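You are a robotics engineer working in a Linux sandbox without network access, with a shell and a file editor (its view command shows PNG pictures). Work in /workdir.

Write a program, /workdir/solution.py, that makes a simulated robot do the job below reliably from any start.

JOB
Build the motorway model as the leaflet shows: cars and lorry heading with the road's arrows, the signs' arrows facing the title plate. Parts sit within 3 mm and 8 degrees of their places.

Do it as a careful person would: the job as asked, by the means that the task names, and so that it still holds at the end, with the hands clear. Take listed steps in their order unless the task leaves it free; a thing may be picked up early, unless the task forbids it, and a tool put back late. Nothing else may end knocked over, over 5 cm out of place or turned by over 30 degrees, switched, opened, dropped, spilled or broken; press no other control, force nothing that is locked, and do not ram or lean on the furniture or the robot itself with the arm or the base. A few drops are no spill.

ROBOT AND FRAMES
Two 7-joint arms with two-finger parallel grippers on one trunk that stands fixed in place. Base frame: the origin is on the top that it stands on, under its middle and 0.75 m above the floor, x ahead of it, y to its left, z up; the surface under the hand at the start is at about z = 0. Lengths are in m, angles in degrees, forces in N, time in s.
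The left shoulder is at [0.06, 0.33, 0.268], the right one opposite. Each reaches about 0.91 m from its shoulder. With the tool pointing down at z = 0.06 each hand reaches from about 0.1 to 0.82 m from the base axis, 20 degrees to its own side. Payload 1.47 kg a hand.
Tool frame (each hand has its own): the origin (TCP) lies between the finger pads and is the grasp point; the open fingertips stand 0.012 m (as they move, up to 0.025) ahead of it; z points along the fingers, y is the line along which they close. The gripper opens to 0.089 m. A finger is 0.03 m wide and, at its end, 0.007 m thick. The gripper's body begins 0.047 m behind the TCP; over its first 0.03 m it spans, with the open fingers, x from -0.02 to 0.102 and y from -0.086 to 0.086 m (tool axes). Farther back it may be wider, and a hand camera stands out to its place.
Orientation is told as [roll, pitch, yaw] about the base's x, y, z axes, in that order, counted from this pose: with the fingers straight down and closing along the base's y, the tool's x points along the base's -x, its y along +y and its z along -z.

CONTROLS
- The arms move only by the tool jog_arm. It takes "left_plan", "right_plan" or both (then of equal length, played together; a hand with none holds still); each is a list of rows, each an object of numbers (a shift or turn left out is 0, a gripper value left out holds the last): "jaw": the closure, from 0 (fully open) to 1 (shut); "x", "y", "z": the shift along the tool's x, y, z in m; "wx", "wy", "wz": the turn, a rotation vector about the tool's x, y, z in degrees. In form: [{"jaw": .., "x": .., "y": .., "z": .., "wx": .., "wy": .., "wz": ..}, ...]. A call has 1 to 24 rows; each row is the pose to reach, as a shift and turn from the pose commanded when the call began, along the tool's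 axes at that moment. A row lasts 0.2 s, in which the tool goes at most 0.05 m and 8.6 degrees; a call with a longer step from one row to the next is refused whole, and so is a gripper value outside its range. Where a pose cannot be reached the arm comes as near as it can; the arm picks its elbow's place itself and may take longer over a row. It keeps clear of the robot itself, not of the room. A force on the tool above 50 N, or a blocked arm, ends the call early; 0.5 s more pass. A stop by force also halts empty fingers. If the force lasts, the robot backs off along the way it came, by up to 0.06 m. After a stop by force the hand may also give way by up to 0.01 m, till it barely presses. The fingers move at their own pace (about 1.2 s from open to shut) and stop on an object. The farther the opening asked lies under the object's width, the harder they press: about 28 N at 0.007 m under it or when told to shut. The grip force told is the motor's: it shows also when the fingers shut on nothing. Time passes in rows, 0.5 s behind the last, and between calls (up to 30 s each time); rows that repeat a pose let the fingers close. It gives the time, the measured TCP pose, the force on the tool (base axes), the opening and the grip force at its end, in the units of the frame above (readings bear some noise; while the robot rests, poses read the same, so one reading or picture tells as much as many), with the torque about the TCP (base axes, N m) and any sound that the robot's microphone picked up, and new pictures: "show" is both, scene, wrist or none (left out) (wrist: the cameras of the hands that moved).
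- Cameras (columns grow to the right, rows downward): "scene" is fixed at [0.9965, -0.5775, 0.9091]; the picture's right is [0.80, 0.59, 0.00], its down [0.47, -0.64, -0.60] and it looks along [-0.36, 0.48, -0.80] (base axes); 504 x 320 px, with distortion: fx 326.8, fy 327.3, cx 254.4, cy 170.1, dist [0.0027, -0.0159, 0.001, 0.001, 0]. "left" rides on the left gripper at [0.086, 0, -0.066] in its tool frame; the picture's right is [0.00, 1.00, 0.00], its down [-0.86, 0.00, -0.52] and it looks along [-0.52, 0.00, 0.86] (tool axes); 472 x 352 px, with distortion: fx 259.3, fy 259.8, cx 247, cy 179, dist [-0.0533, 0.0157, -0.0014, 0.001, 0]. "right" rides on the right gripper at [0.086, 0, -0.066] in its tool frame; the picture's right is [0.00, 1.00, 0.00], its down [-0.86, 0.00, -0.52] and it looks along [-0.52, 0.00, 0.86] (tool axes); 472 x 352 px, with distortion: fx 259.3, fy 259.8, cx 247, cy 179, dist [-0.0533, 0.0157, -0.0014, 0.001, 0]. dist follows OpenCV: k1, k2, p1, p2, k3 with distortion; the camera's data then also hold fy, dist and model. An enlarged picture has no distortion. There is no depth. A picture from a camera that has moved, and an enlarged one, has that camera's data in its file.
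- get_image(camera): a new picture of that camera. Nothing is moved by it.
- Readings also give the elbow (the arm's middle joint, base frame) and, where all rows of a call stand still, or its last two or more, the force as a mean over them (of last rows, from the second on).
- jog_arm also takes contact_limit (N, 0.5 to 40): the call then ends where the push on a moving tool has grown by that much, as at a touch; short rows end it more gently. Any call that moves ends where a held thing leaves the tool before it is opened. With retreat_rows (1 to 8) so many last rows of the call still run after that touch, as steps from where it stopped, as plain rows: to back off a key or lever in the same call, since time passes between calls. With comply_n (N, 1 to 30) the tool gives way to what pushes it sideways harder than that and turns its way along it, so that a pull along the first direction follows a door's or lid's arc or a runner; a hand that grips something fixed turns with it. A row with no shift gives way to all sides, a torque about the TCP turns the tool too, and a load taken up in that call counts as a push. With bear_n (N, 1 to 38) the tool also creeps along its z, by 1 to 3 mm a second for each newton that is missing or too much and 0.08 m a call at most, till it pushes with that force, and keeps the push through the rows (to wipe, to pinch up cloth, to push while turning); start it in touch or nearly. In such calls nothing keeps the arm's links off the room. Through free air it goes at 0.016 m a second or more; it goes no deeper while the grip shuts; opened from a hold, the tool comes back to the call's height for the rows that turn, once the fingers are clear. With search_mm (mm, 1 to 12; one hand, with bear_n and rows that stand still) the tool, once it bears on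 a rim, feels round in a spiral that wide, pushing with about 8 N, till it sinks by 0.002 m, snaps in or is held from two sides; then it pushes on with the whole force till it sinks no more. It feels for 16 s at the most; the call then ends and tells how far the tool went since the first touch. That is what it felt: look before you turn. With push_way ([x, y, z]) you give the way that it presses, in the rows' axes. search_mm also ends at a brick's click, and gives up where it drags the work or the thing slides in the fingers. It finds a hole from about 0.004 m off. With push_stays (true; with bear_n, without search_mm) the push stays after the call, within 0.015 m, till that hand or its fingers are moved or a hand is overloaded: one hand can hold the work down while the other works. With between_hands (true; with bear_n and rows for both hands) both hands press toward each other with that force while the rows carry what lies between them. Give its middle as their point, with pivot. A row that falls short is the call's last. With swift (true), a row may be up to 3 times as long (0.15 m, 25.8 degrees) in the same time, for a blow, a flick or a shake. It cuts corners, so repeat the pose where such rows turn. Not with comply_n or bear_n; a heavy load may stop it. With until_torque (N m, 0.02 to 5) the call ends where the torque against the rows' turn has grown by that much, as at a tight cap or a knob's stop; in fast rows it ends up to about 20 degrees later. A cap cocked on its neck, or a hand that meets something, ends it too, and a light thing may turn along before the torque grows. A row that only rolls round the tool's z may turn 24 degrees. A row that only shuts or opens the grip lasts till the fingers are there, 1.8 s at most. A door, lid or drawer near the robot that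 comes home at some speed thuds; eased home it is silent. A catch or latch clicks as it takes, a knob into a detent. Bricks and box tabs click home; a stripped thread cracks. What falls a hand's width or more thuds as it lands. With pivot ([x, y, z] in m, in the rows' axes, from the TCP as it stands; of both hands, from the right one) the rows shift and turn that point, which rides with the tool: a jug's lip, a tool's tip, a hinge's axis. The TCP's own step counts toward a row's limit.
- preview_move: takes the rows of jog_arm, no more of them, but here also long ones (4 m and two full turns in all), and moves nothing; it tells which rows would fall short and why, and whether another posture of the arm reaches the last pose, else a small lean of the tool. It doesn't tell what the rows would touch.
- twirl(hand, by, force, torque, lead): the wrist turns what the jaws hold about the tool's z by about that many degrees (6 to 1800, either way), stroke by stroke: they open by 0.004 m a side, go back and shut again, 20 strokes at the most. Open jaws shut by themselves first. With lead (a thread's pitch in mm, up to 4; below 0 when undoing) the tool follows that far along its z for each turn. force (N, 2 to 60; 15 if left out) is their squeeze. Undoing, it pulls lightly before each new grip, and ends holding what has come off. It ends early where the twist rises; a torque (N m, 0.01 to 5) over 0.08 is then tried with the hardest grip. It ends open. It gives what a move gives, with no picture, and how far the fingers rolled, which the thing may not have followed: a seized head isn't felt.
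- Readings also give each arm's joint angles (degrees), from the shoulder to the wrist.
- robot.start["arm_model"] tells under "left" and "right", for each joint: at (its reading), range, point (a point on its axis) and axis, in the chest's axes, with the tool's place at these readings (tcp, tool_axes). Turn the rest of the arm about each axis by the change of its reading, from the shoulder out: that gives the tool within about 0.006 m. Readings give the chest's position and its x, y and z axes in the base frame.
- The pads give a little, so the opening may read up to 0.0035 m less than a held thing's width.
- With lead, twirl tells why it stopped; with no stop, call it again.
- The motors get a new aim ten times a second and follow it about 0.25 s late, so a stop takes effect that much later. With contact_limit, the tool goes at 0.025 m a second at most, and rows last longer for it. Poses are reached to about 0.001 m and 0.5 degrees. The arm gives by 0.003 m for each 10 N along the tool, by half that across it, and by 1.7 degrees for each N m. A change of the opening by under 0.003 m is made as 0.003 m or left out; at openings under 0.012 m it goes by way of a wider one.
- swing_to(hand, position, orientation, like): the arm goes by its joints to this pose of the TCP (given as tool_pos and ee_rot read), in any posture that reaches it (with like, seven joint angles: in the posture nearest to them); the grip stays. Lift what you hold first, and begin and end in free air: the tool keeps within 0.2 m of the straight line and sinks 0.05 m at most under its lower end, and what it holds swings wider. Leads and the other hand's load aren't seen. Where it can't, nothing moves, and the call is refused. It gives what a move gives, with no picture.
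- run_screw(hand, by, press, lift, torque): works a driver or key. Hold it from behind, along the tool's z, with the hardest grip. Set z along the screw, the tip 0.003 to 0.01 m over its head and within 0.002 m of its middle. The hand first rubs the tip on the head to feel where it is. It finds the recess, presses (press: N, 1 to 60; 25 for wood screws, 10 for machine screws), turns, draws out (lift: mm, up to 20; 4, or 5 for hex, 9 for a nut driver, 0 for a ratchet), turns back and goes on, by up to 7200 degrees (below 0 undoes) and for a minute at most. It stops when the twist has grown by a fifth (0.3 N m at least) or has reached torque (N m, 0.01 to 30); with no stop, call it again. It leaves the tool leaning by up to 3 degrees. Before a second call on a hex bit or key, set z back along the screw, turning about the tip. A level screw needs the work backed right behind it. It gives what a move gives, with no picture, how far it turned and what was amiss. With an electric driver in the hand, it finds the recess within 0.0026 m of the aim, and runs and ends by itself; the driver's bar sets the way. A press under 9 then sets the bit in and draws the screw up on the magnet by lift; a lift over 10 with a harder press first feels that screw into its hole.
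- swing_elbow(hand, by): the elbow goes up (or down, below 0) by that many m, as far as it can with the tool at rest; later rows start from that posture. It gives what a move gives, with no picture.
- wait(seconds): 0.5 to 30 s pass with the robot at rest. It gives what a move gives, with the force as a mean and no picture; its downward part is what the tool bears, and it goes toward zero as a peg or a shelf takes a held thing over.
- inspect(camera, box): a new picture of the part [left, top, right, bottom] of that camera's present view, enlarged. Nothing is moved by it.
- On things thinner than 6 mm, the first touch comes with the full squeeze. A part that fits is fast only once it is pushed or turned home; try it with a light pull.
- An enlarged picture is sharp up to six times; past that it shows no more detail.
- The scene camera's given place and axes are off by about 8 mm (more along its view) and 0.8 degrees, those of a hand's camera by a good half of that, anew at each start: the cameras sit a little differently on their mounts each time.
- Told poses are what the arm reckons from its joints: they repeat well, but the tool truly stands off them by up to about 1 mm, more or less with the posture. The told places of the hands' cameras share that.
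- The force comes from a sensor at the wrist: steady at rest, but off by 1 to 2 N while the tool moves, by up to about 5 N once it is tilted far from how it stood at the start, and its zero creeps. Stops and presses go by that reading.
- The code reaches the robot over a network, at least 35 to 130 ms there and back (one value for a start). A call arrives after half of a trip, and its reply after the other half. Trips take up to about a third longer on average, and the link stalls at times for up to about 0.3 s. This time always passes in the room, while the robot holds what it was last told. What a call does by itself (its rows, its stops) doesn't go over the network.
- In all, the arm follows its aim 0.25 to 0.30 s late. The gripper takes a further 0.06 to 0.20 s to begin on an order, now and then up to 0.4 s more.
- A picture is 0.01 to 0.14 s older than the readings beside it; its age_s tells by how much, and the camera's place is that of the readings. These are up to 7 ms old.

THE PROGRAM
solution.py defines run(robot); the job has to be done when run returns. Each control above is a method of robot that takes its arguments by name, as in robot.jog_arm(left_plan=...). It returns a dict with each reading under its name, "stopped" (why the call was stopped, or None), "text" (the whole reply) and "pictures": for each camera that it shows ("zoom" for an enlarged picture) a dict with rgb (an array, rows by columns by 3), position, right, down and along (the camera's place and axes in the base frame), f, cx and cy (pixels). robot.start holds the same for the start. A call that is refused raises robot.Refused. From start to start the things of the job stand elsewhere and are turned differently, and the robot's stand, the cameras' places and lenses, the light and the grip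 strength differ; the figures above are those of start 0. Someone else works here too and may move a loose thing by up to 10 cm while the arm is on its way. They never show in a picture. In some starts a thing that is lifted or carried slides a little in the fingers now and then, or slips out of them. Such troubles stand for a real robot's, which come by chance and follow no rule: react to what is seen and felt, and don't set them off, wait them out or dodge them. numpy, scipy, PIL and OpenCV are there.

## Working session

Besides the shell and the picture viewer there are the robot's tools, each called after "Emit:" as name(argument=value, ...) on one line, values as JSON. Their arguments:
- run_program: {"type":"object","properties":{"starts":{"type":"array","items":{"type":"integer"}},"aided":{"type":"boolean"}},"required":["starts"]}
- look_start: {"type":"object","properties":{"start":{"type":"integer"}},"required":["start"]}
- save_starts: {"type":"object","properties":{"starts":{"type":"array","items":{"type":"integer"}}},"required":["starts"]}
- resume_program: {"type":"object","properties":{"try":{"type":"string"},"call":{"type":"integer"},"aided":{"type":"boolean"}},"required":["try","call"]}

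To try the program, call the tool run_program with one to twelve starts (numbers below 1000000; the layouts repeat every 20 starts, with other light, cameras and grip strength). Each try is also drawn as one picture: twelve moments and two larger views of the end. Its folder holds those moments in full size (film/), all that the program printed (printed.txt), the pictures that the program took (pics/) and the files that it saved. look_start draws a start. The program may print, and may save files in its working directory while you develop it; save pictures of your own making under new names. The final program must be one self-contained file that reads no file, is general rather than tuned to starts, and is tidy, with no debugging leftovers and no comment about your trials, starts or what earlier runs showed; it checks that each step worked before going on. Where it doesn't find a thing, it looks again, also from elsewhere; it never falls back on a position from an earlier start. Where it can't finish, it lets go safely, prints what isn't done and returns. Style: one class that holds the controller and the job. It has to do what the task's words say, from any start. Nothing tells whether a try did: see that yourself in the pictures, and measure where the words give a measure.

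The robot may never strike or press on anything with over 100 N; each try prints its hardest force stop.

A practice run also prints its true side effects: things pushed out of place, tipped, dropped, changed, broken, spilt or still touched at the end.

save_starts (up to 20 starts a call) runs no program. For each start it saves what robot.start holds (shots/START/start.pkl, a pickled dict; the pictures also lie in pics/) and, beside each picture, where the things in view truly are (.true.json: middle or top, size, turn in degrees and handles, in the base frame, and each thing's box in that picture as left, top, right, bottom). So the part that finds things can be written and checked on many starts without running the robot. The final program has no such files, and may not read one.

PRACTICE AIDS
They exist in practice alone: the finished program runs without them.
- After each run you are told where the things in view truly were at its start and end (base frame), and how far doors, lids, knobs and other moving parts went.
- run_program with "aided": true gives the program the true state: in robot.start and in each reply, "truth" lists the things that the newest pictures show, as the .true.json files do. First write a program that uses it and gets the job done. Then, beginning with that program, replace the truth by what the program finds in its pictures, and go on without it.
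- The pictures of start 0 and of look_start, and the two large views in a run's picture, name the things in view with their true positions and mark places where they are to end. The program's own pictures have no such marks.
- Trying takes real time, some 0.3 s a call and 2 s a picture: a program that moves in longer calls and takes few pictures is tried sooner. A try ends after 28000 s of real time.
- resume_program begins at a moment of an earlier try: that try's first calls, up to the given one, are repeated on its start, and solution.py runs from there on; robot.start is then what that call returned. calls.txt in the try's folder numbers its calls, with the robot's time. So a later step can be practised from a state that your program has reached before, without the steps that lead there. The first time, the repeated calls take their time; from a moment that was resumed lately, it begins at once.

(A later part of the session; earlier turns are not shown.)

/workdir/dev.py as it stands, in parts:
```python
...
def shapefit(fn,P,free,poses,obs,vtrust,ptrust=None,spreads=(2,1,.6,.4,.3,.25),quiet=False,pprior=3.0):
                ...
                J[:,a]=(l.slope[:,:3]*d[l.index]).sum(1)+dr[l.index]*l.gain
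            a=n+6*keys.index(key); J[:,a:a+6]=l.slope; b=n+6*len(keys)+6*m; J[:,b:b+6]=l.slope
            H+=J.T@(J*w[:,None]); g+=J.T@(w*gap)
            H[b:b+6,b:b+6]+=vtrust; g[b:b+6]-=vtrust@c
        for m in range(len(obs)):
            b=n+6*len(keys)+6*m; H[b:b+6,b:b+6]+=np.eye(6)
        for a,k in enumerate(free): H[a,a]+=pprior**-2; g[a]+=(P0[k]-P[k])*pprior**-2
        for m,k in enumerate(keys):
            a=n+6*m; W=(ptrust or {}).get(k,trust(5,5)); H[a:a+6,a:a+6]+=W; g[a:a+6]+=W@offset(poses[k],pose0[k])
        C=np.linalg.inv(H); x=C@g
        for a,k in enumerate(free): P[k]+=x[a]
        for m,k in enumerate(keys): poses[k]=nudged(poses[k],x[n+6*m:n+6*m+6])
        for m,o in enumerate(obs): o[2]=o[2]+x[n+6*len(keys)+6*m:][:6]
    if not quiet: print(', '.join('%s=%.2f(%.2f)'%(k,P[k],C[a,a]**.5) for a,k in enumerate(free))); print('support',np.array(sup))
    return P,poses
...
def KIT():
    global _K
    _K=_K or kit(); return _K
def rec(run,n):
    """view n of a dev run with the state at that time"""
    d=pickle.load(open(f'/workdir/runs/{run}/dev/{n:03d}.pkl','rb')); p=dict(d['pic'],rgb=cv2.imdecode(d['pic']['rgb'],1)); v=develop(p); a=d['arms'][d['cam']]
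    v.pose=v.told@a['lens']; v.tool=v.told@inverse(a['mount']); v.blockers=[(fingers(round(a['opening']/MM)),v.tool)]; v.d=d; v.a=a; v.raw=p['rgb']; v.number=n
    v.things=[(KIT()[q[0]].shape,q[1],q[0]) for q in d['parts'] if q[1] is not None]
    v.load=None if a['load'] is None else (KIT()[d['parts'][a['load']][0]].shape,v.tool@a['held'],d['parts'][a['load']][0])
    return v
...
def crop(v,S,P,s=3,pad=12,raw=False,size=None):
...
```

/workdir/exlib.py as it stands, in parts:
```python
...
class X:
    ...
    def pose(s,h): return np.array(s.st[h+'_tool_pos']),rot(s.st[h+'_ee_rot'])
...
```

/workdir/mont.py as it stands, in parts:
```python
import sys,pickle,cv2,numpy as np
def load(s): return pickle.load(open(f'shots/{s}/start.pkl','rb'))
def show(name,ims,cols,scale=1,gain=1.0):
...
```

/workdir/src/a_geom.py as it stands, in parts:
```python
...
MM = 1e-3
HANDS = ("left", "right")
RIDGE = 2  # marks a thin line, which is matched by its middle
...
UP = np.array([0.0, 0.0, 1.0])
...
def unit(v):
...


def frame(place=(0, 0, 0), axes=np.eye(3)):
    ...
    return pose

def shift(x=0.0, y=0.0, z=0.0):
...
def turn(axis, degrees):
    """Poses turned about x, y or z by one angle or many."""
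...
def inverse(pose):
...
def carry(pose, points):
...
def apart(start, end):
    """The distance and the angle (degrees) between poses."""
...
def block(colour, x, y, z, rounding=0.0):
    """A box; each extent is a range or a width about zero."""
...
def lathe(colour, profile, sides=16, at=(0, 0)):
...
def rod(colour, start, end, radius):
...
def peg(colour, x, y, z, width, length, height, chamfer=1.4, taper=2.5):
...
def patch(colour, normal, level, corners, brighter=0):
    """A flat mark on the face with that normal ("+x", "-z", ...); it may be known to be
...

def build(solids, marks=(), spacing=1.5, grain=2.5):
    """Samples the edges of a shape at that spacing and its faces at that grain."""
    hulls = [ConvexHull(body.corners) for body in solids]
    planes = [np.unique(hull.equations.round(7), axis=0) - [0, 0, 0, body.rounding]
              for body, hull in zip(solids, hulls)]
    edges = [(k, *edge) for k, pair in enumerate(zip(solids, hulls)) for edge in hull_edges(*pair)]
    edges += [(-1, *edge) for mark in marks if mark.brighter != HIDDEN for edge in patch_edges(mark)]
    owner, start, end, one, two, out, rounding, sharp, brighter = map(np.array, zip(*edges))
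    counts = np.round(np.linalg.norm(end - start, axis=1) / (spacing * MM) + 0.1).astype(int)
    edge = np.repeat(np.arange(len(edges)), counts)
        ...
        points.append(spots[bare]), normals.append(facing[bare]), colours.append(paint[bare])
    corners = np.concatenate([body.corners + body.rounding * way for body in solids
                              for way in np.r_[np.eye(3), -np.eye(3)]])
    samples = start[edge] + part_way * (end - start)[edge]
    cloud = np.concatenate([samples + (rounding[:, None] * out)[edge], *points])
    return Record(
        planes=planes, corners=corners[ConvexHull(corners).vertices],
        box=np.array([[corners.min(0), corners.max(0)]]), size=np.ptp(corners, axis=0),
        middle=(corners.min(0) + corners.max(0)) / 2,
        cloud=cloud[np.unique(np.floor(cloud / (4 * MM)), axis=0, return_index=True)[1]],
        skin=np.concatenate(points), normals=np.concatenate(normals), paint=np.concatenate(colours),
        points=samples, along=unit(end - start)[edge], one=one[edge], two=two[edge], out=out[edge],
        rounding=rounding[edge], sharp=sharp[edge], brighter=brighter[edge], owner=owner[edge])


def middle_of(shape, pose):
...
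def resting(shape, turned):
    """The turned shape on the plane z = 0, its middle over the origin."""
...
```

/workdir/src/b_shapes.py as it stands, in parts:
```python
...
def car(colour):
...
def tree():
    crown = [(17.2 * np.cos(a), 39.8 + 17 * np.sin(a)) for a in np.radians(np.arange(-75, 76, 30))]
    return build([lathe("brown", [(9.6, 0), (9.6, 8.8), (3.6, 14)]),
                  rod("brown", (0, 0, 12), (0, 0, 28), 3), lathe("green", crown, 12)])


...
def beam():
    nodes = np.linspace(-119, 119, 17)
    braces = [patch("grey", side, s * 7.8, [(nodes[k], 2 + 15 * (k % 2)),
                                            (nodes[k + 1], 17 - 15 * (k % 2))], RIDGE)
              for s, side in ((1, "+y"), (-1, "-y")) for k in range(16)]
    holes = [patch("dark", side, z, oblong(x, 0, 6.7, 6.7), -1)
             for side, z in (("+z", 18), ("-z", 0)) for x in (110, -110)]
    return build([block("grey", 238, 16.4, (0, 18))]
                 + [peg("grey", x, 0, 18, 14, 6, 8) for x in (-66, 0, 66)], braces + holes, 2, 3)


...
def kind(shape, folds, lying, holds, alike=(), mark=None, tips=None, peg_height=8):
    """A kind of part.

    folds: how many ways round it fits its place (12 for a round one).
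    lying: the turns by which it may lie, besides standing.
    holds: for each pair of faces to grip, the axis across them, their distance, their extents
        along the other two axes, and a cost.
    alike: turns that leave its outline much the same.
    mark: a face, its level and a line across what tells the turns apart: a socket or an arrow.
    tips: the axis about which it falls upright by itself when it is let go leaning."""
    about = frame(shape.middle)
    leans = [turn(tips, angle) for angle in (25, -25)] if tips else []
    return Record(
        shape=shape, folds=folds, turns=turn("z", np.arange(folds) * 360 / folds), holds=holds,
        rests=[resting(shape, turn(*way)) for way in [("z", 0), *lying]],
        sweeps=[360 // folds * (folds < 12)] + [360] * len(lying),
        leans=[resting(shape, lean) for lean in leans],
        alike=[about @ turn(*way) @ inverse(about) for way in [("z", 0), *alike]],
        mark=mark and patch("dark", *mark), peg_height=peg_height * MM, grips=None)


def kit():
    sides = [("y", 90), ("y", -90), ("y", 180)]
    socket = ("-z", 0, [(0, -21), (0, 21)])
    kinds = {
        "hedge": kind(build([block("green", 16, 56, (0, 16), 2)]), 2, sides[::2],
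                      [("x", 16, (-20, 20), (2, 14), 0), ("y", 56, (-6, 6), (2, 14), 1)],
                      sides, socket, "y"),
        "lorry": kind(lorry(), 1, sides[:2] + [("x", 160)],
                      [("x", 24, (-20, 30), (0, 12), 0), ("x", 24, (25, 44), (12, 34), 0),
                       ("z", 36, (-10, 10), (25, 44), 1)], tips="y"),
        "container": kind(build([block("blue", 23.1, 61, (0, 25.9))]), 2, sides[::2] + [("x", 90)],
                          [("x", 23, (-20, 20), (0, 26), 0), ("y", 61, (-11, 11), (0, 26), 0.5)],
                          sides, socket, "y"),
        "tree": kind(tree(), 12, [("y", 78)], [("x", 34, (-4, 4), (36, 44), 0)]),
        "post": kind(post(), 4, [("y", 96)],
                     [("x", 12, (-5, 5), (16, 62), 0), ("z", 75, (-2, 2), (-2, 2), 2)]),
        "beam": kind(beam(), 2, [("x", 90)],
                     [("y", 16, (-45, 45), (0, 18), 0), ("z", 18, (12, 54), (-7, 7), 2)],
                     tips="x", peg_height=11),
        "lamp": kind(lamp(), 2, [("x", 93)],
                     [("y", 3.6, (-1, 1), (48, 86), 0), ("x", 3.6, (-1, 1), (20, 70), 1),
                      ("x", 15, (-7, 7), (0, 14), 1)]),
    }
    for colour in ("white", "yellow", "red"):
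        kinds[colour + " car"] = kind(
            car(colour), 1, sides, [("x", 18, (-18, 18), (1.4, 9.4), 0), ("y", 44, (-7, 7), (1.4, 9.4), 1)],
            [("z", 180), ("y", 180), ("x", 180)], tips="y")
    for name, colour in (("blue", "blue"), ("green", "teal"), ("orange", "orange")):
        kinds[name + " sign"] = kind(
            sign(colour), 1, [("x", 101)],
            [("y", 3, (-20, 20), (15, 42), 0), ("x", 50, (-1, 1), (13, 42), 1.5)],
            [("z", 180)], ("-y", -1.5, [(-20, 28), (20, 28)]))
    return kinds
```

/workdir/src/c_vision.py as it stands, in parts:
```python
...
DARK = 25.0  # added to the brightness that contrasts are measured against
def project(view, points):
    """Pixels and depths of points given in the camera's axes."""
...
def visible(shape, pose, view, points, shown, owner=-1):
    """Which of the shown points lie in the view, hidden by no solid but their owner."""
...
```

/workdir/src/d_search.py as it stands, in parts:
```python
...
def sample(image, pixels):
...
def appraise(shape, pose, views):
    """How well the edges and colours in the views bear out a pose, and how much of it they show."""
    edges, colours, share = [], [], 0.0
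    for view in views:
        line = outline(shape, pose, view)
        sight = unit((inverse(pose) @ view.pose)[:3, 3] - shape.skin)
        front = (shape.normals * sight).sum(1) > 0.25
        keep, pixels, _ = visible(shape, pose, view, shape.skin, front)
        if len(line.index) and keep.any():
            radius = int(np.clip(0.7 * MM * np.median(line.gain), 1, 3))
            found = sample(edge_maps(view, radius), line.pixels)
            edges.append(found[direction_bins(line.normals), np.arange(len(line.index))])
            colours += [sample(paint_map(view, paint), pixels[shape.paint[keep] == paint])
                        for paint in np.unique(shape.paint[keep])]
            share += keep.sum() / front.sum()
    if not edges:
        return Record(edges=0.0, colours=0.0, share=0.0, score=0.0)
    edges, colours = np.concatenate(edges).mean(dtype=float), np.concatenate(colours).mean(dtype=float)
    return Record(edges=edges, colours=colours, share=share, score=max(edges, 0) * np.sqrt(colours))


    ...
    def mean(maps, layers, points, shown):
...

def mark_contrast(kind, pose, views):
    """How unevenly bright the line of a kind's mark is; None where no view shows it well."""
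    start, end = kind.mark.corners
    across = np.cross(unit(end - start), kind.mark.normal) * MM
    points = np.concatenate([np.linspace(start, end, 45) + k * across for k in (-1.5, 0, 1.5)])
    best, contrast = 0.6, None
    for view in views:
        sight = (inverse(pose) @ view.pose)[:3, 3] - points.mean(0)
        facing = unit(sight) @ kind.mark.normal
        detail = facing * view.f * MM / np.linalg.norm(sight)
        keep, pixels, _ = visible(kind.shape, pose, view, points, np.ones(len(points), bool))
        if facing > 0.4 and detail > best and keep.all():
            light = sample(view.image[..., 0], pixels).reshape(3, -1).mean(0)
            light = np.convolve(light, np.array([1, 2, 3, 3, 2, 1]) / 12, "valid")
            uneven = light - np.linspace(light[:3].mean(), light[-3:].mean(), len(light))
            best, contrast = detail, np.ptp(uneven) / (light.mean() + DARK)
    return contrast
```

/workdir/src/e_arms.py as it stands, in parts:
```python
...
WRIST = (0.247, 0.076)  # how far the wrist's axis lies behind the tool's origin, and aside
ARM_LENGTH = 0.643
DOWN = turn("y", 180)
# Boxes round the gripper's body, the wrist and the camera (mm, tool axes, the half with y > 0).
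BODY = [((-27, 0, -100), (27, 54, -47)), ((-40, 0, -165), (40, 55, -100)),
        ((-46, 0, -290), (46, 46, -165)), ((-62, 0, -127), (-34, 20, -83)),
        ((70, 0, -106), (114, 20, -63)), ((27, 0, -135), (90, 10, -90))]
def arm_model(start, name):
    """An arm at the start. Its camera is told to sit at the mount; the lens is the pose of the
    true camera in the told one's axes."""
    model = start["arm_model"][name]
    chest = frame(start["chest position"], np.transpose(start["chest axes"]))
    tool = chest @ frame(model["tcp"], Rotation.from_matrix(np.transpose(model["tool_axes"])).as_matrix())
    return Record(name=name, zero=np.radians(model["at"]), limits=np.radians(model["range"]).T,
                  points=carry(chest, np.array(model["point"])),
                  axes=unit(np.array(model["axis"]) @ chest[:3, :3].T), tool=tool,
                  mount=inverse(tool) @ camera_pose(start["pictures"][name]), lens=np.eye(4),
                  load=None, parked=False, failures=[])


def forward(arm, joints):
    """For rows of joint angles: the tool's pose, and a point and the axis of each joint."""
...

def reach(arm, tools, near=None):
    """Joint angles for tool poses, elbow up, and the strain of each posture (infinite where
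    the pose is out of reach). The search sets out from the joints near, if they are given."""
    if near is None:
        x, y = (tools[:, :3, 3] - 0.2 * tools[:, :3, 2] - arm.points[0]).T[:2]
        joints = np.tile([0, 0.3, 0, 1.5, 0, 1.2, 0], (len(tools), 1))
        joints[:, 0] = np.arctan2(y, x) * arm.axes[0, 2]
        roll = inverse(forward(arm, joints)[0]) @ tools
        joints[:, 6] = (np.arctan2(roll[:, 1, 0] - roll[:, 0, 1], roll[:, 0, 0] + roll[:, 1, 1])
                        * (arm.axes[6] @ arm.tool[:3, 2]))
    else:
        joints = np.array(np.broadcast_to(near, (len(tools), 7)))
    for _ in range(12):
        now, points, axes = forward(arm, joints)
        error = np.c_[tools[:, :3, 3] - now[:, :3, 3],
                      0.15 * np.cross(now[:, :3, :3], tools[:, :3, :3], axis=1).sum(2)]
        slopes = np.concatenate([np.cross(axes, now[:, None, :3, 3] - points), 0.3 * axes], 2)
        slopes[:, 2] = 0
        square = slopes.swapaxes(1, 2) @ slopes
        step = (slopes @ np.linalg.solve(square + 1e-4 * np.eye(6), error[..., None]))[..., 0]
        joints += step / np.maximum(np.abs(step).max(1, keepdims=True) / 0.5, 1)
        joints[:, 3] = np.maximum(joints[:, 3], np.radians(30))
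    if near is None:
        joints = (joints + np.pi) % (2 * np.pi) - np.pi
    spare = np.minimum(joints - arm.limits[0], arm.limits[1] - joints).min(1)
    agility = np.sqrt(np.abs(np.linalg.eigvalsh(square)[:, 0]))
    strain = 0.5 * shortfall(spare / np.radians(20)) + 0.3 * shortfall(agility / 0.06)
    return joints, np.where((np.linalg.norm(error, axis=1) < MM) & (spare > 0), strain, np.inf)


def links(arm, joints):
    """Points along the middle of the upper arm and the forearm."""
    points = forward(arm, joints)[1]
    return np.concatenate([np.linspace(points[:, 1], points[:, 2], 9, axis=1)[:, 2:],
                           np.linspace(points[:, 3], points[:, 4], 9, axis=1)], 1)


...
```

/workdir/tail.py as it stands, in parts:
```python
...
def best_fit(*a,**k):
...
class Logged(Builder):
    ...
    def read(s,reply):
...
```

```bash
cd /workdir && sed -i 's/get(k,trust(5,5))/get(k,np.linalg.inv(doubt(5,5)))/' dev.py && time python3 t_beam2.py 2>&1 | tail -12
```

```text
007_start5 10 803 843
007_start5 11 642 988
007_start5 12 438 853
007_start5 13 540 1080
007_start5 15 367 1017
n=118.42(0.16), b0=1.38(0.16), b1=17.10(0.16), r=7.15(0.03), h=6.89(0.13), L=237.97(0.17), W=16.02(0.04), pl=14.41(0.11), pw=6.47(0.08), ph=7.84(0.11), px=66.09(0.08)
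support [0.486 0.58  0.714 0.631 0.663 0.683 0.63  0.678 0.657 0.679 0.681 0.634 0.605 0.637 0.643 0.687 0.652 0.694 0.73  0.639 0.658]
007_start3 [ 359.74  -367.456    5.395] rot [ 3.739 -2.522 40.256] -> [ 359.698 -367.247    5.767] rot [ 2.328 -2.627 40.303]
007_start5 [ 406.922 -288.172    6.401] rot [ 0.217  0.133 91.797] -> [ 406.428 -288.674    7.616] rot [ 1.134  0.092 91.895]
70 [409.893   8.405 108.865] rot [-0.263 -0.144 88.59 ] -> [410.317   9.799 111.616] rot [-1.821 -1.05  88.631]
71 [412.214  10.357  86.497] rot [-0.362 -0.579 88.486] -> [412.631   8.673  85.499] rot [-3.672  0.273 88.407]
[(17, np.float64(0.42), np.float64(0.5), np.float64(0.76)), (18, np.float64(0.51), np.float64(0.55), np.float64(0.75)), (19, np.float64(0.61), np.float64(0.55), np.float64(0.65)), (20, np.float64(0.57), np.float64(0.54), np.float64(0.79)), (21, np.float64(0.54), np.float64(0.51), np.float64(0.73)), (22, np.float64(0.5), np.float64(0.47), np.float64(0.72)), (23, np.float64(0.57), np.float64(0.57), np.float64(0.74)), (24, np.float64(0.63), np.float64(0.58), np.float64(0.73)), (25, np.float64(0.57), np.float64(0.55), np.float64(0.8)), (26, np.float64(0.51), np.float64(0.5), np.float64(0.59)), (64, np.float64(0.58), np.float64(0.54), np.float64(0.81)), (66, np.float64(0.58), np.float64(0.52), np.float64(0.91)), (68, np.float64(0.52), np.float64(0.49), np.float64(0.7)), (6, np.float64(0.56), np.float64(0.48), np.float64(0.85)), (10, np.float64(0.56), np.float64(0.52), np.float64(0.91)), (11, np.float64(0.56), np.float64(0.51), np.float64(0.86)), (12, np.float64(0.65), np.float64(0.61), np.float64(0.9)), (13, np.float64(0.63), np.float64(0.58), np.float64(0.9)), (15, np.float64(0.59), np.float64(0.52), np.float64(0.83)), (70, np.float64(0.37), np.float64(0.37), np.float64(0.48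)), (71, np.float64(0.51), np.float64(0.48), np.float64(0.59))]
real	0m4.677s
user	0m5.676s
sys	0m0.411s
```

View /workdir/v/a.png

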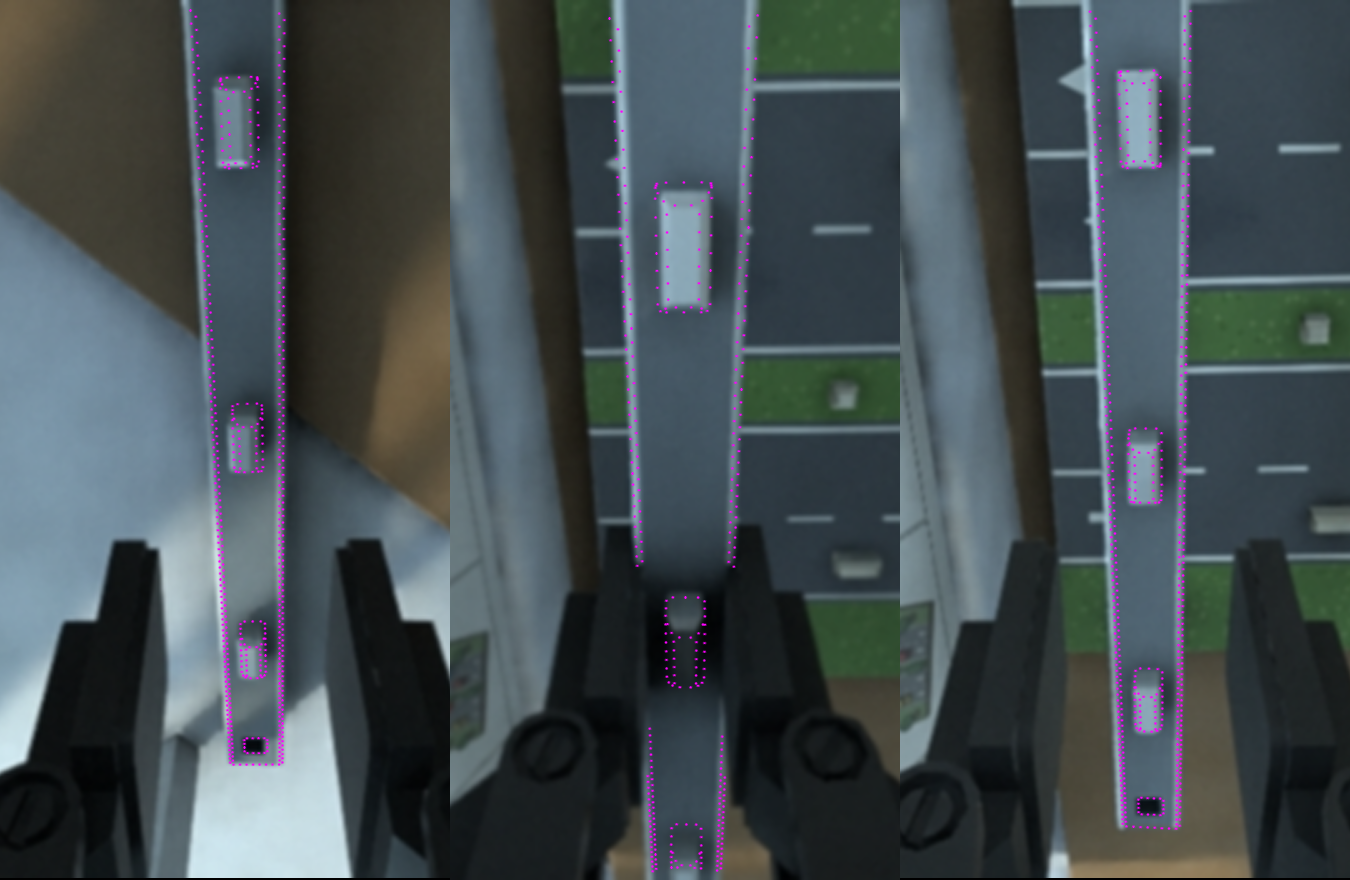

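```bash
cd /workdir && cat > t_b3.py <<'EOF'
from dev import *
ims=[]
for n in (68,69,70,71):
    v=rec('007_start3',n); ims.append(cv2.resize(np.clip(v.raw*1.3,0,255).astype(np.uint8),None,fx=1.7,fy=1.7,interpolation=cv2.INTER_CUBIC))
show('b',ims,2)
EOF
python3 t_b3.py
```

```text
(no output)
```

View /workdir/v/b.png

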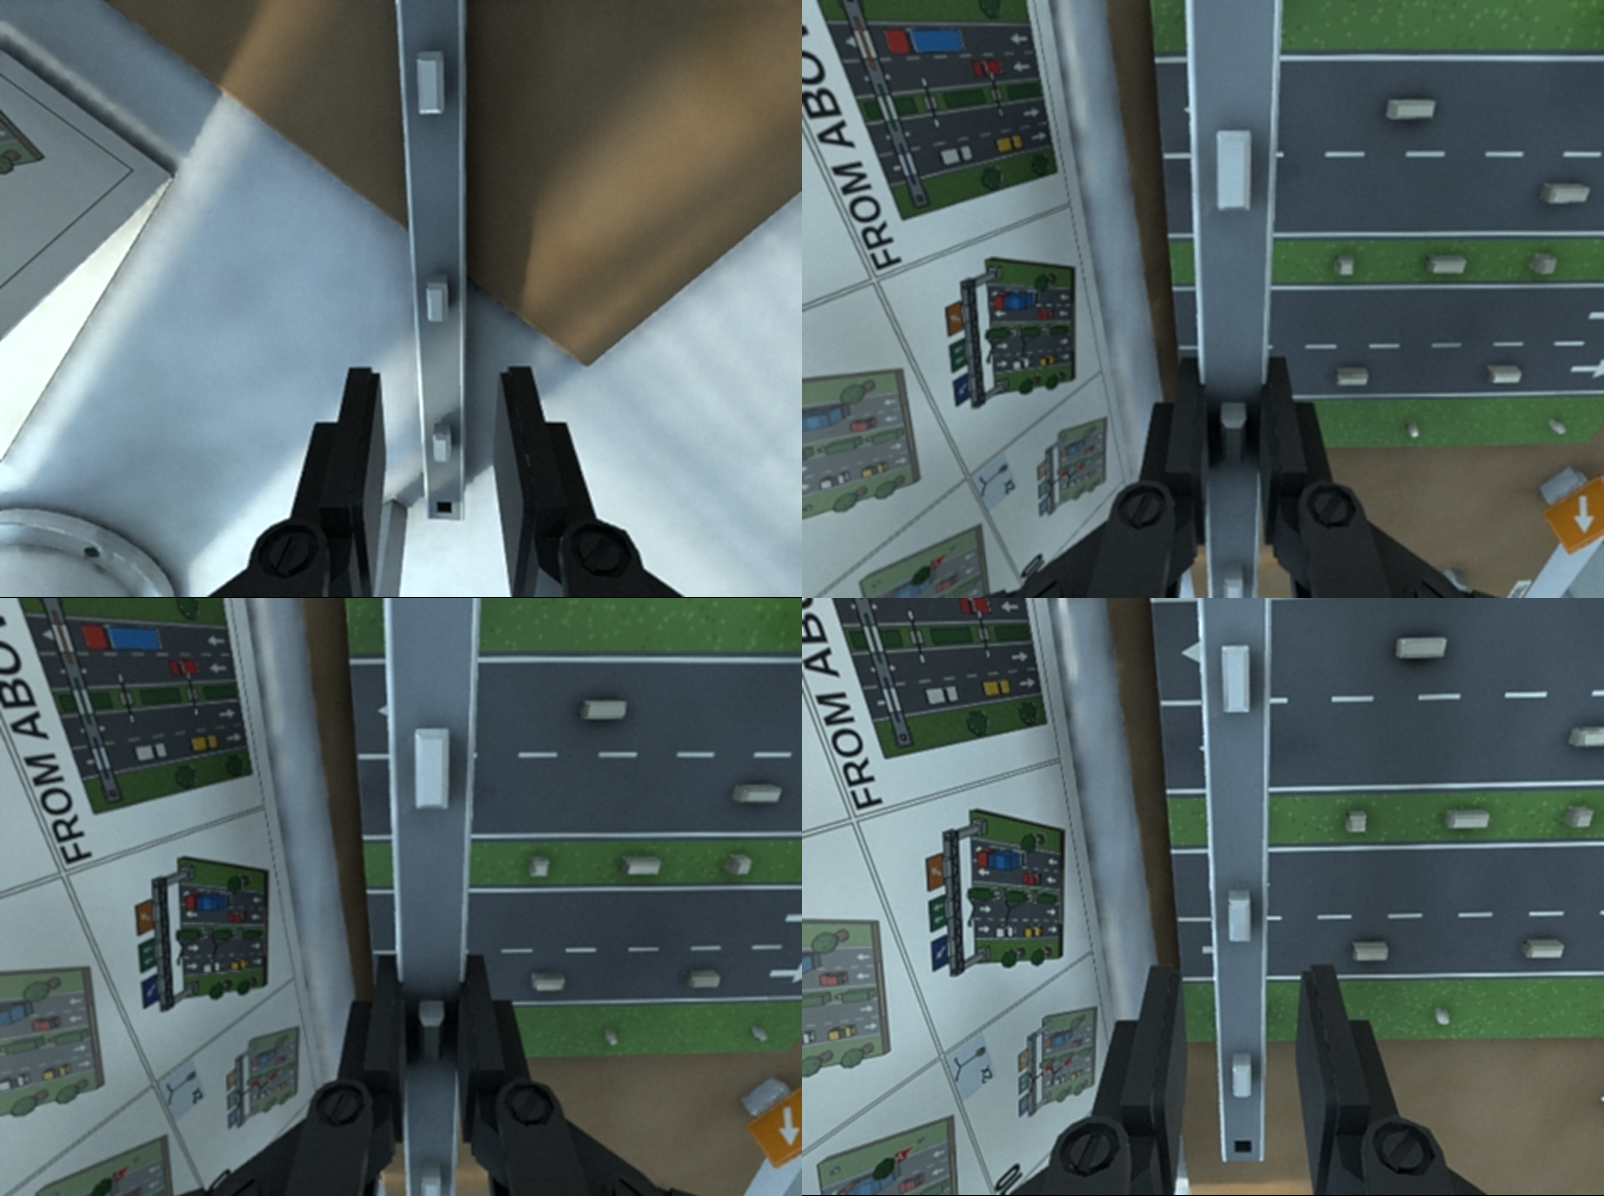

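```bash
cd /workdir && cat > t_tree.py <<'EOF'
from dev import *
ims=[]; S=KIT()['tree'].shape
for n in (34,35,36,37):
    v=rec('007_start3',n)
    P=v.load[1] if v.load else min([t[1] for t in v.things if t[2]=='tree'],key=lambda P:np.linalg.norm(P[:3,3]-v.tool[:3,3]))
    f=best_fit(S,[P],[v],3,3,(2,1,.6,.4)); a=appraise(S,f.pose,[v]); print(n,a)
    ims+=[crop(v,S,f.pose,4,raw=True),crop(v,S,f.pose,4)]
    print(v.rgb[tuple(project(v,carry(inverse(v.pose)@f.pose,np.array([[0,0,.04]])))[0][0,::-1].astype(int))])
show('a',ims,4)
EOF
python3 t_tree.py
```

```text
34 namespace(edges=np.float64(0.5596362448086704), colours=np.float64(0.8877835741407037), share=np.float64(0.8498168498168498), score=np.float64(0.5273019610528615))
[40.624 71.048 37.922]
35 namespace(edges=np.float64(0.5607404708862305), colours=np.float64(0.6950885183281079), share=np.float64(0.9377593360995851), score=np.float64(0.4675003704931716))
[39.977 68.714 36.468]
36 namespace(edges=np.float64(0.5609082369737222), colours=np.float64(0.6938662732363484), share=np.float64(0.9256198347107438), score=np.float64(0.46722890969844216))
[42.022 70.304 37.028]
37 namespace(edges=np.float64(0.5001971827612983), colours=np.float64(0.8542061626045743), share=np.float64(0.8426966292134831), score=np.float64(0.4622986140942119))
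[32.605 58.952 29.946]
```

View /workdir/v/a.png

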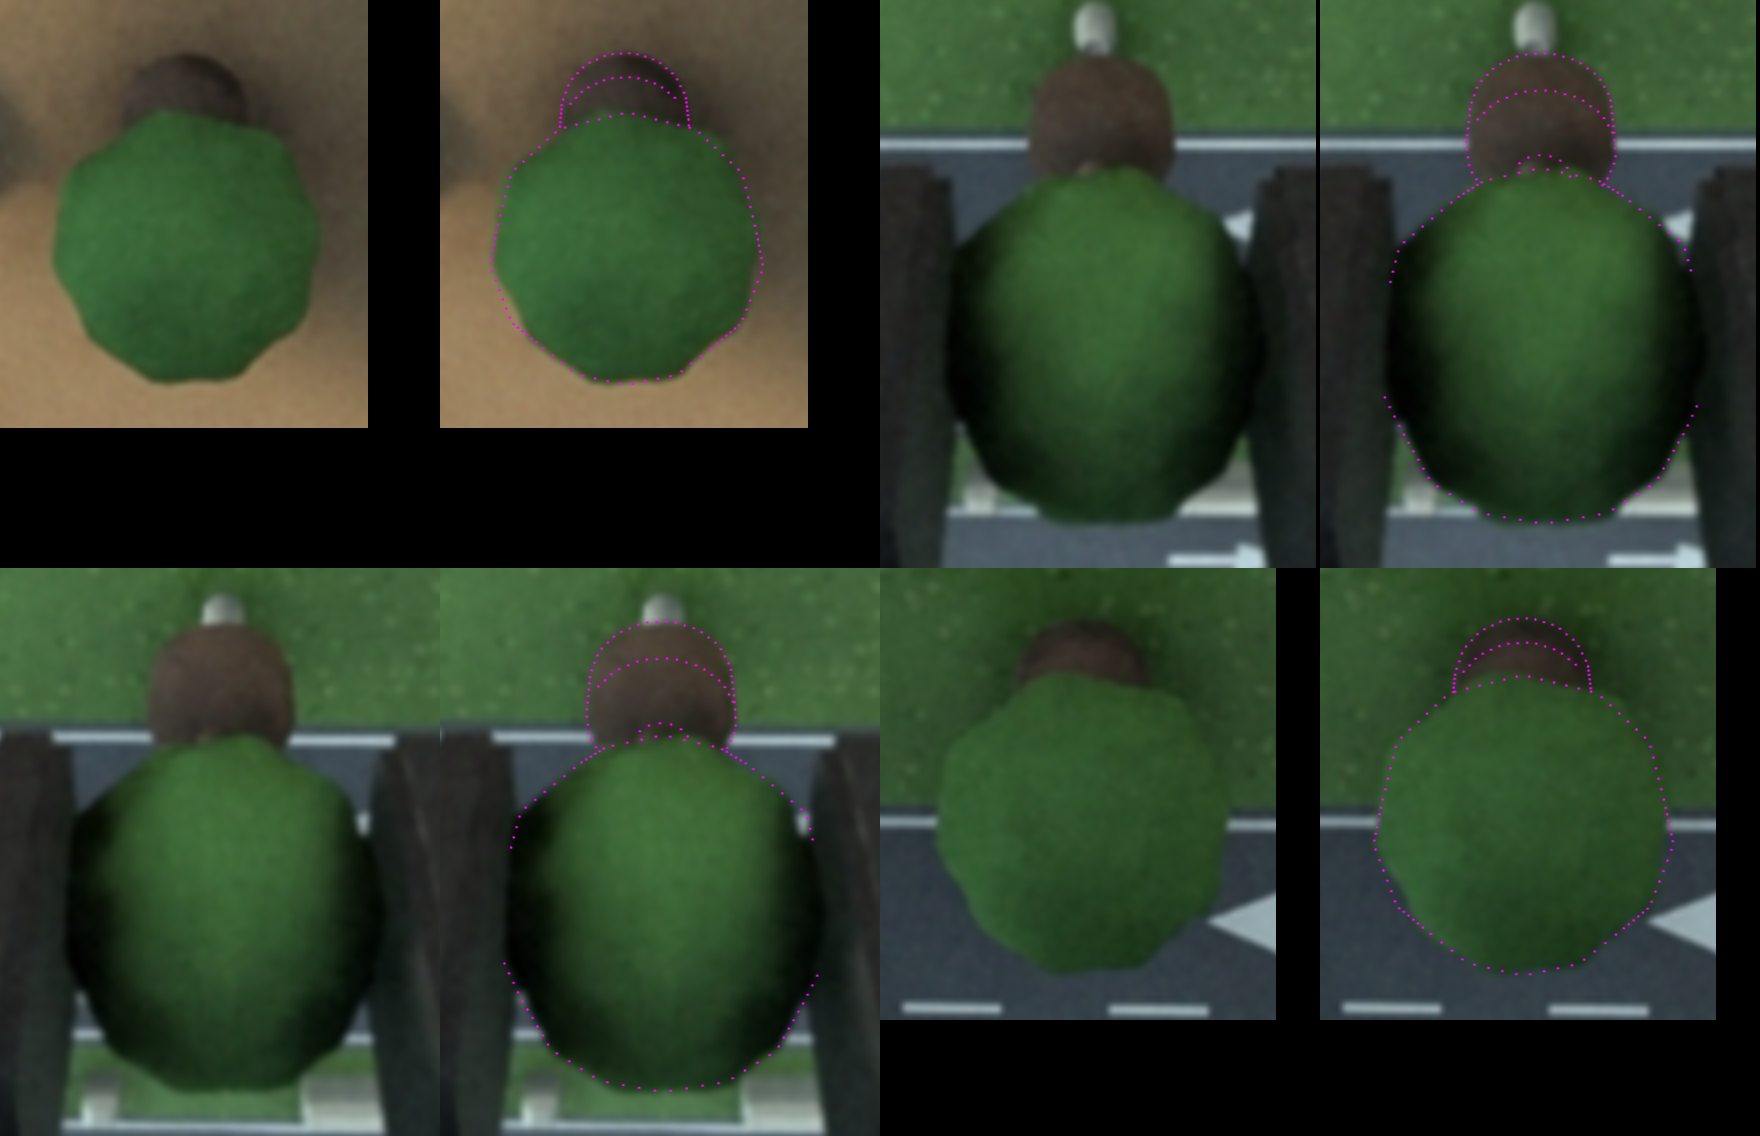

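```bash
cd /workdir && mkdir -p old1 && cp src/* old1/ && python3 - <<'EOF'
import re
def sub(f,a,b,n=1):
    s=open(f).read(); assert s.count(a)>=1,(f,a); assert n==0 or s.count(a)==n,(f,a,s.count(a)); open(f,'w').write(s.replace(a,b))
A='src/a_geom.py';B='src/b_shapes.py';C='src/c_vision.py';D='src/d_search.py';E='src/e_arms.py'
sub(A,'''def build(solids, marks=(), spacing=1.5, grain=2.5):
    """Samples the edges of a shape at that spacing and its faces at that grain."""''',
'''def build(solids, marks=(), spacing=1.5, grain=2.5, slack=0.7):
    """Samples the edges of a shape at that spacing and its faces at that grain. The true edges
    may lie off them by the slack."""''')
sub(A,'''        middle=(corners.min(0) + corners.max(0)) / 2,''','''        middle=(corners.min(0) + corners.max(0)) / 2, slack=slack * MM,''')
sub(B,'''    return build([lathe("brown", [(9.6, 0), (9.6, 8.8), (3.6, 14)]),
                  rod("brown", (0, 0, 12), (0, 0, 28), 3), lathe("green", crown, 12)])''',
'''    return build([lathe("brown", [(9.6, 0), (9.6, 8), (8.8, 9.6), (3.6, 14)]),
                  rod("brown", (0, 0, 12), (0, 0, 28), 3), lathe("green", crown, 12)], slack=1.2)''')
sub(B,'''    nodes = np.linspace(-119, 119, 17)
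    braces = [patch("grey", side, s * 7.8, [(nodes[k], 2 + 15 * (k % 2)),
                                            (nodes[k + 1], 17 - 15 * (k % 2))], RIDGE)
              for s, side in ((1, "+y"), (-1, "-y")) for k in range(16)]
''','''    nodes = [(x, 17 if k % 2 else 1.4) for k, x in enumerate(np.linspace(-118.5, 118.5, 17))]
    braces = [patch("grey", side, s * 7.8, nodes[k:k + 2], RIDGE)
              for s, side in ((1, "+y"), (-1, "-y")) for k in range(16)]
    rails = [patch("grey", "+z", 18, [(-118, y), (118, y)], RIDGE) for y in (7.2, -7.2)]
''')
sub(B,'''    return build([block("grey", 238, 16.4, (0, 18))]
                 + [peg("grey", x, 0, 18, 14, 6, 8) for x in (-66, 0, 66)], braces + holes, 2, 3)''',
'''    pegs = [peg("grey", x, 0, 18, 14.2, 6.2, 8) for x in (-66, 0, 66)]
    return build([block("grey", 238, 16.1, (0, 18))] + pegs, braces + rails + holes, 2, 3, 1.0)''')
sub(B,'''    leans = [turn(tips, angle) for angle in (25, -25)] if tips else []
    return Record(
        shape=shape, folds=folds, turns=turn("z", np.arange(folds) * 360 / folds), holds=holds,
        rests=[resting(shape, turn(*way)) for way in [("z", 0), *lying]],
        sweeps=[360 // folds * (folds < 12)] + [360] * len(lying),
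        leans=[resting(shape, lean) for lean in leans],
        alike=[about @ turn(*way) @ inverse(about) for way in [("z", 0), *alike]],
        mark=mark and patch("dark", *mark), peg_height=peg_height * MM, grips=None)
''','''    turns = turn("z", np.arange(folds) * 360 / folds)
    rests = [resting(shape, turn(*way)) for way in [("z", 0), *lying]]
    alike = [about @ turn(*way) @ inverse(about) for way in [("z", 0), *alike]]
    return Record(
        shape=shape, folds=folds, turns=turns, holds=holds, rests=rests, alike=alike,
        ups=np.array([(rest @ way)[2, :3] for rest in rests for way in [*turns, *alike]]),
        sweeps=[360 // folds * (folds < 12)] + [360] * len(lying),
        leans=[resting(shape, turn(tips, angle)) for angle in (25, -25) if tips],
        mark=mark and patch("dark", *mark), peg_height=peg_height * MM, grips=None)


def laid(kind, pose, level):
    """The nearest pose in which a part rests on a floor at this level."""
    up = pose[:3, :3] @ kind.ups[np.argmax(kind.ups @ pose[2, :3])]
    righting = Rotation.from_rotvec(unit(np.cross(up, UP)) * np.arccos(min(up[2], 1)))
    x, y, _ = middle_of(kind.shape, pose)
    return shift(x, y, level) @ resting(kind.shape, frame(axes=righting.as_matrix()) @ pose)
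''')
sub(B,'''[("y", 16, (-45, 45), (0, 18), 0)''','''[("y", 15.4, (-45, 45), (0, 18), 0)''')
sub(B,'''("y", 56, (-6, 6), (2, 14), 1)]''','''("y", 56, (-6, 6), (2, 14), 2.5)]''')
sub(B,'''            car(colour), 1, sides, [("x", 18, (-18, 18), (1.4, 9.4), 0), ("y", 44, (-7, 7), (1.4, 9.4), 1)],
''','''            car(colour), 1, sides,
            [("x", 18, (-18, 18), (1.4, 9.4), 0), ("y", 44, (-7, 7), (1.4, 9.4), 2.5)],
''')
sub(B,'''("y", 61, (-11, 11), (0, 26), 0.5)]''','''("y", 61, (-11, 11), (0, 26), 1.5)]''')
sub(D,'''radius = int(np.clip(0.7 * MM * np.median(line.gain), 1, 3))''','''radius = int(np.clip(shape.slack * np.median(line.gain), 1, 3))''')
s=open(D).read(); i=s.index('def mark_contrast')
s=s[:i]+'''def mark_sighting(kind, pose, views):
    """How unevenly bright the line of a kind's mark is, if the views show that it is there;
    -1 if they show that it is not; else 0."""
    start, end = kind.mark.corners
    across = np.cross(unit(end - start), kind.mark.normal) * MM
    points = np.concatenate([np.linspace(start, end, 45) + k * across for k in (-1.5, 0, 1.5)])
    best, uneven = 0.6, np.nan
    for view in views:
        sight = (inverse(pose) @ view.pose)[:3, 3] - points.mean(0)
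        facing = unit(sight) @ kind.mark.normal
        detail = facing * view.f * MM / np.linalg.norm(sight)
        keep, pixels, _ = visible(kind.shape, pose, view, points, np.ones(len(points), bool))
        if facing > 0.4 and detail > best and keep.all():
            light = sample(view.image[..., 0], pixels).reshape(3, -1).mean(0)
            light = np.convolve(light, np.array([1, 2, 3, 3, 2, 1]) / 12, "valid")
            shading = np.linspace(light[:3].mean(), light[-3:].mean(), len(light))
            best, uneven = detail, np.ptp(light - shading) / (light.mean() + DARK)
    return uneven if uneven > 0.26 and best > 0.85 else -1 if uneven < 0.16 else 0
'''
open(D,'w').write(s)
sub(E,'''ARM_LENGTH = 0.643
''','''ARM_LENGTH = 0.643
LINK_RADIUS = 0.048
# Twists of the upper arm, with their costs. The last two turn the shoulder right round.
TWISTS = ((0, 0.0), (-25, 0.2), (-50, 0.5), (-155, 1.2), (-125, 1.5))
''')
sub(E,'''load=None, parked=False, failures=[])''','''aim=tool, load=None, parked=False, failures=[])''')
sub(E,'''def reach(arm, tools, near=None):
    """Joint angles for tool poses, elbow up, and the strain of each posture (infinite where
    the pose is out of reach). The search sets out from the joints near, if they are given."""
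    if near is None:
        x, y = (tools[:, :3, 3] - 0.2 * tools[:, :3, 2] - arm.points[0]).T[:2]
        joints = np.tile([0, 0.3, 0, 1.5, 0, 1.2, 0], (len(tools), 1))
        joints[:, 0] = np.arctan2(y, x) * arm.axes[0, 2]
''','''def reach(arm, tools, near=None, twist=0.0):
    """Joint angles for tool poses, elbow up, and the strain of each posture (infinite where
    the pose is out of reach). The upper arm keeps the twist of the joints near, or the given one."""
    if near is None:
        x, y = (tools[:, :3, 3] - 0.2 * tools[:, :3, 2] - arm.points[0]).T[:2]
        joints = np.tile([0, 0.3 * np.cos(twist), twist, 1.5, 0, 1.2, 0], (len(tools), 1))
        joints[:, 0] = np.arctan2(y, x) * arm.axes[0, 2] - twist
''')
sub(E,'''    """Points along the middle of the upper arm and the forearm."""
    points = forward(arm, joints)[1]
    return np.concatenate([np.linspace(points[:, 1], points[:, 2], 9, axis=1)[:, 2:],
                           np.linspace(points[:, 3], points[:, 4], 9, axis=1)], 1)
''','''    """The middles of balls that fill the upper arm with its bracket, the forearm and the wrist."""
    _, points, axes = forward(arm, joints)
    shoulder, upper = points[:, 1], unit(points[:, 2] - points[:, 1])
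    bracket = [shoulder + along * upper + aside * axes[:, 1] * arm.axes[0, 2]
               for along, aside in product((0, 0.04, 0.08, 0.11), (0, 0.035, 0.065, 0.095))]
    wrist = [points[:, 5] + aside * axes[:, 5] for aside in (-0.05, 0, 0.05)]
    return np.stack([*bracket, *np.linspace(shoulder, points[:, 2], 9)[3:],
                     *np.linspace(points[:, 3], points[:, 4], 9), *wrist], 1)


def cargo(arm, but=None):
    """Points on what the arm holds, in tool axes, unless that is the part to leave out."""
    if arm.load is None or arm.load is but:
        return np.zeros((0, 3))
    cloud = arm.load.shape.cloud
    return carry(arm.held, cloud[::len(cloud) // 150 + 1])
''')
EOF
cat > t_tw.py <<'EOF'
from dev import *
from mont import load
st=load(0); rng=np.random.default_rng(0)
for h in HANDS:
    a=arm_model(st,h); print(np.degrees(a.limits).round())
    n=600; r=rng.uniform(.25,.68,n); az=rng.uniform(-60,70,n)*a.axes[0,2]
    T=frame(np.c_[a.points[0,0]+r*np.cos(np.radians(az)),a.points[0,1]+r*np.sin(np.radians(az)),rng.uniform(.02,.4,n)])@turn('z',rng.uniform(0,360,n))@turn('x',rng.uniform(0,30,n))@turn('z',rng.uniform(0,360,n))@DOWN
    ok0=np.isfinite(reach(a,T)[1])
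    for tw,_ in TWISTS+((-80,0),):
        t=time.time(); q,c=reach(a,T,twist=np.radians(tw)); ok=np.isfinite(c); err=apart(forward(a,q)[0],T)[0]<.001
        print(h,tw,'ok %.2f conv %.2f'%(ok[ok0].mean(),err[ok0].mean()),'strain',np.median(c[ok]).round(2),'q1-az',np.percentile((np.degrees(q[:,0])-az*a.axes[0,2])[ok]%360,[10,50,90]).round(),'%.2fs'%(time.time()-t))
    L=links(a,np.radians([[0,0,0,90,0,90,0.]]))[0]; print(L[[0,3,15,16,21,22,30,31,33]])
EOF
python3 t_tw.py
```

```text
[[-175. -116. -175.   -3. -175.  -95. -175.]
 [ 175.  118.  175.  181.  175.  178.  175.]]
left 0 ok 1.00 conv 1.00 strain 0.0 q1-az [  1. 347. 359.] 0.03s
left -25 ok 0.98 conv 1.00 strain 0.0 q1-az [13. 23. 34.] 0.03s
left -50 ok 0.91 conv 0.93 strain 0.0 q1-az [28. 46. 60.] 0.03s
left -155 ok 0.92 conv 1.00 strain 0.0 q1-az [146. 157. 167.] 0.03s
left -125 ok 0.79 conv 0.88 strain 0.0 q1-az [115. 129. 150.] 0.03s
left -80 ok 0.62 conv 0.64 strain 0.0 q1-az [33. 58. 82.] 0.03s
[[0.06  0.33  0.268]
 [0.06  0.235 0.268]
 [0.06  0.235 0.378]
 [0.06  0.33  0.378]
 [0.06  0.33  0.561]
 [0.112 0.33  0.561]
 [0.455 0.33  0.638]
 [0.455 0.28  0.638]
 [0.455 0.38  0.638]]
[[-175. -116. -175.   -3. -175.  -95. -175.]
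 [ 175.  118.  175.  181.  175.  178.  175.]]
right 0 ok 1.00 conv 1.00 strain 0.0 q1-az [  1.  22. 359.] 0.03s
right -25 ok 0.99 conv 1.00 strain 0.0 q1-az [15. 24. 35.] 0.03s
right -50 ok 0.88 conv 0.90 strain 0.0 q1-az [29. 46. 61.] 0.03s
right -155 ok 0.90 conv 1.00 strain 0.0 q1-az [145. 156. 166.] 0.03s
right -125 ok 0.77 conv 0.86 strain 0.0 q1-az [117. 129. 146.] 0.03s
right -80 ok 0.61 conv 0.62 strain 0.0 q1-az [36. 61. 85.] 0.03s
[[ 0.06  -0.33   0.268]
 [ 0.06  -0.235  0.268]
 [ 0.06  -0.235  0.378]
 [ 0.06  -0.33   0.378]
 [ 0.06  -0.33   0.561]
 [ 0.113 -0.33   0.561]
 [ 0.455 -0.33   0.638]
 [ 0.455 -0.38   0.638]
 [ 0.455 -0.28   0.638]]
```

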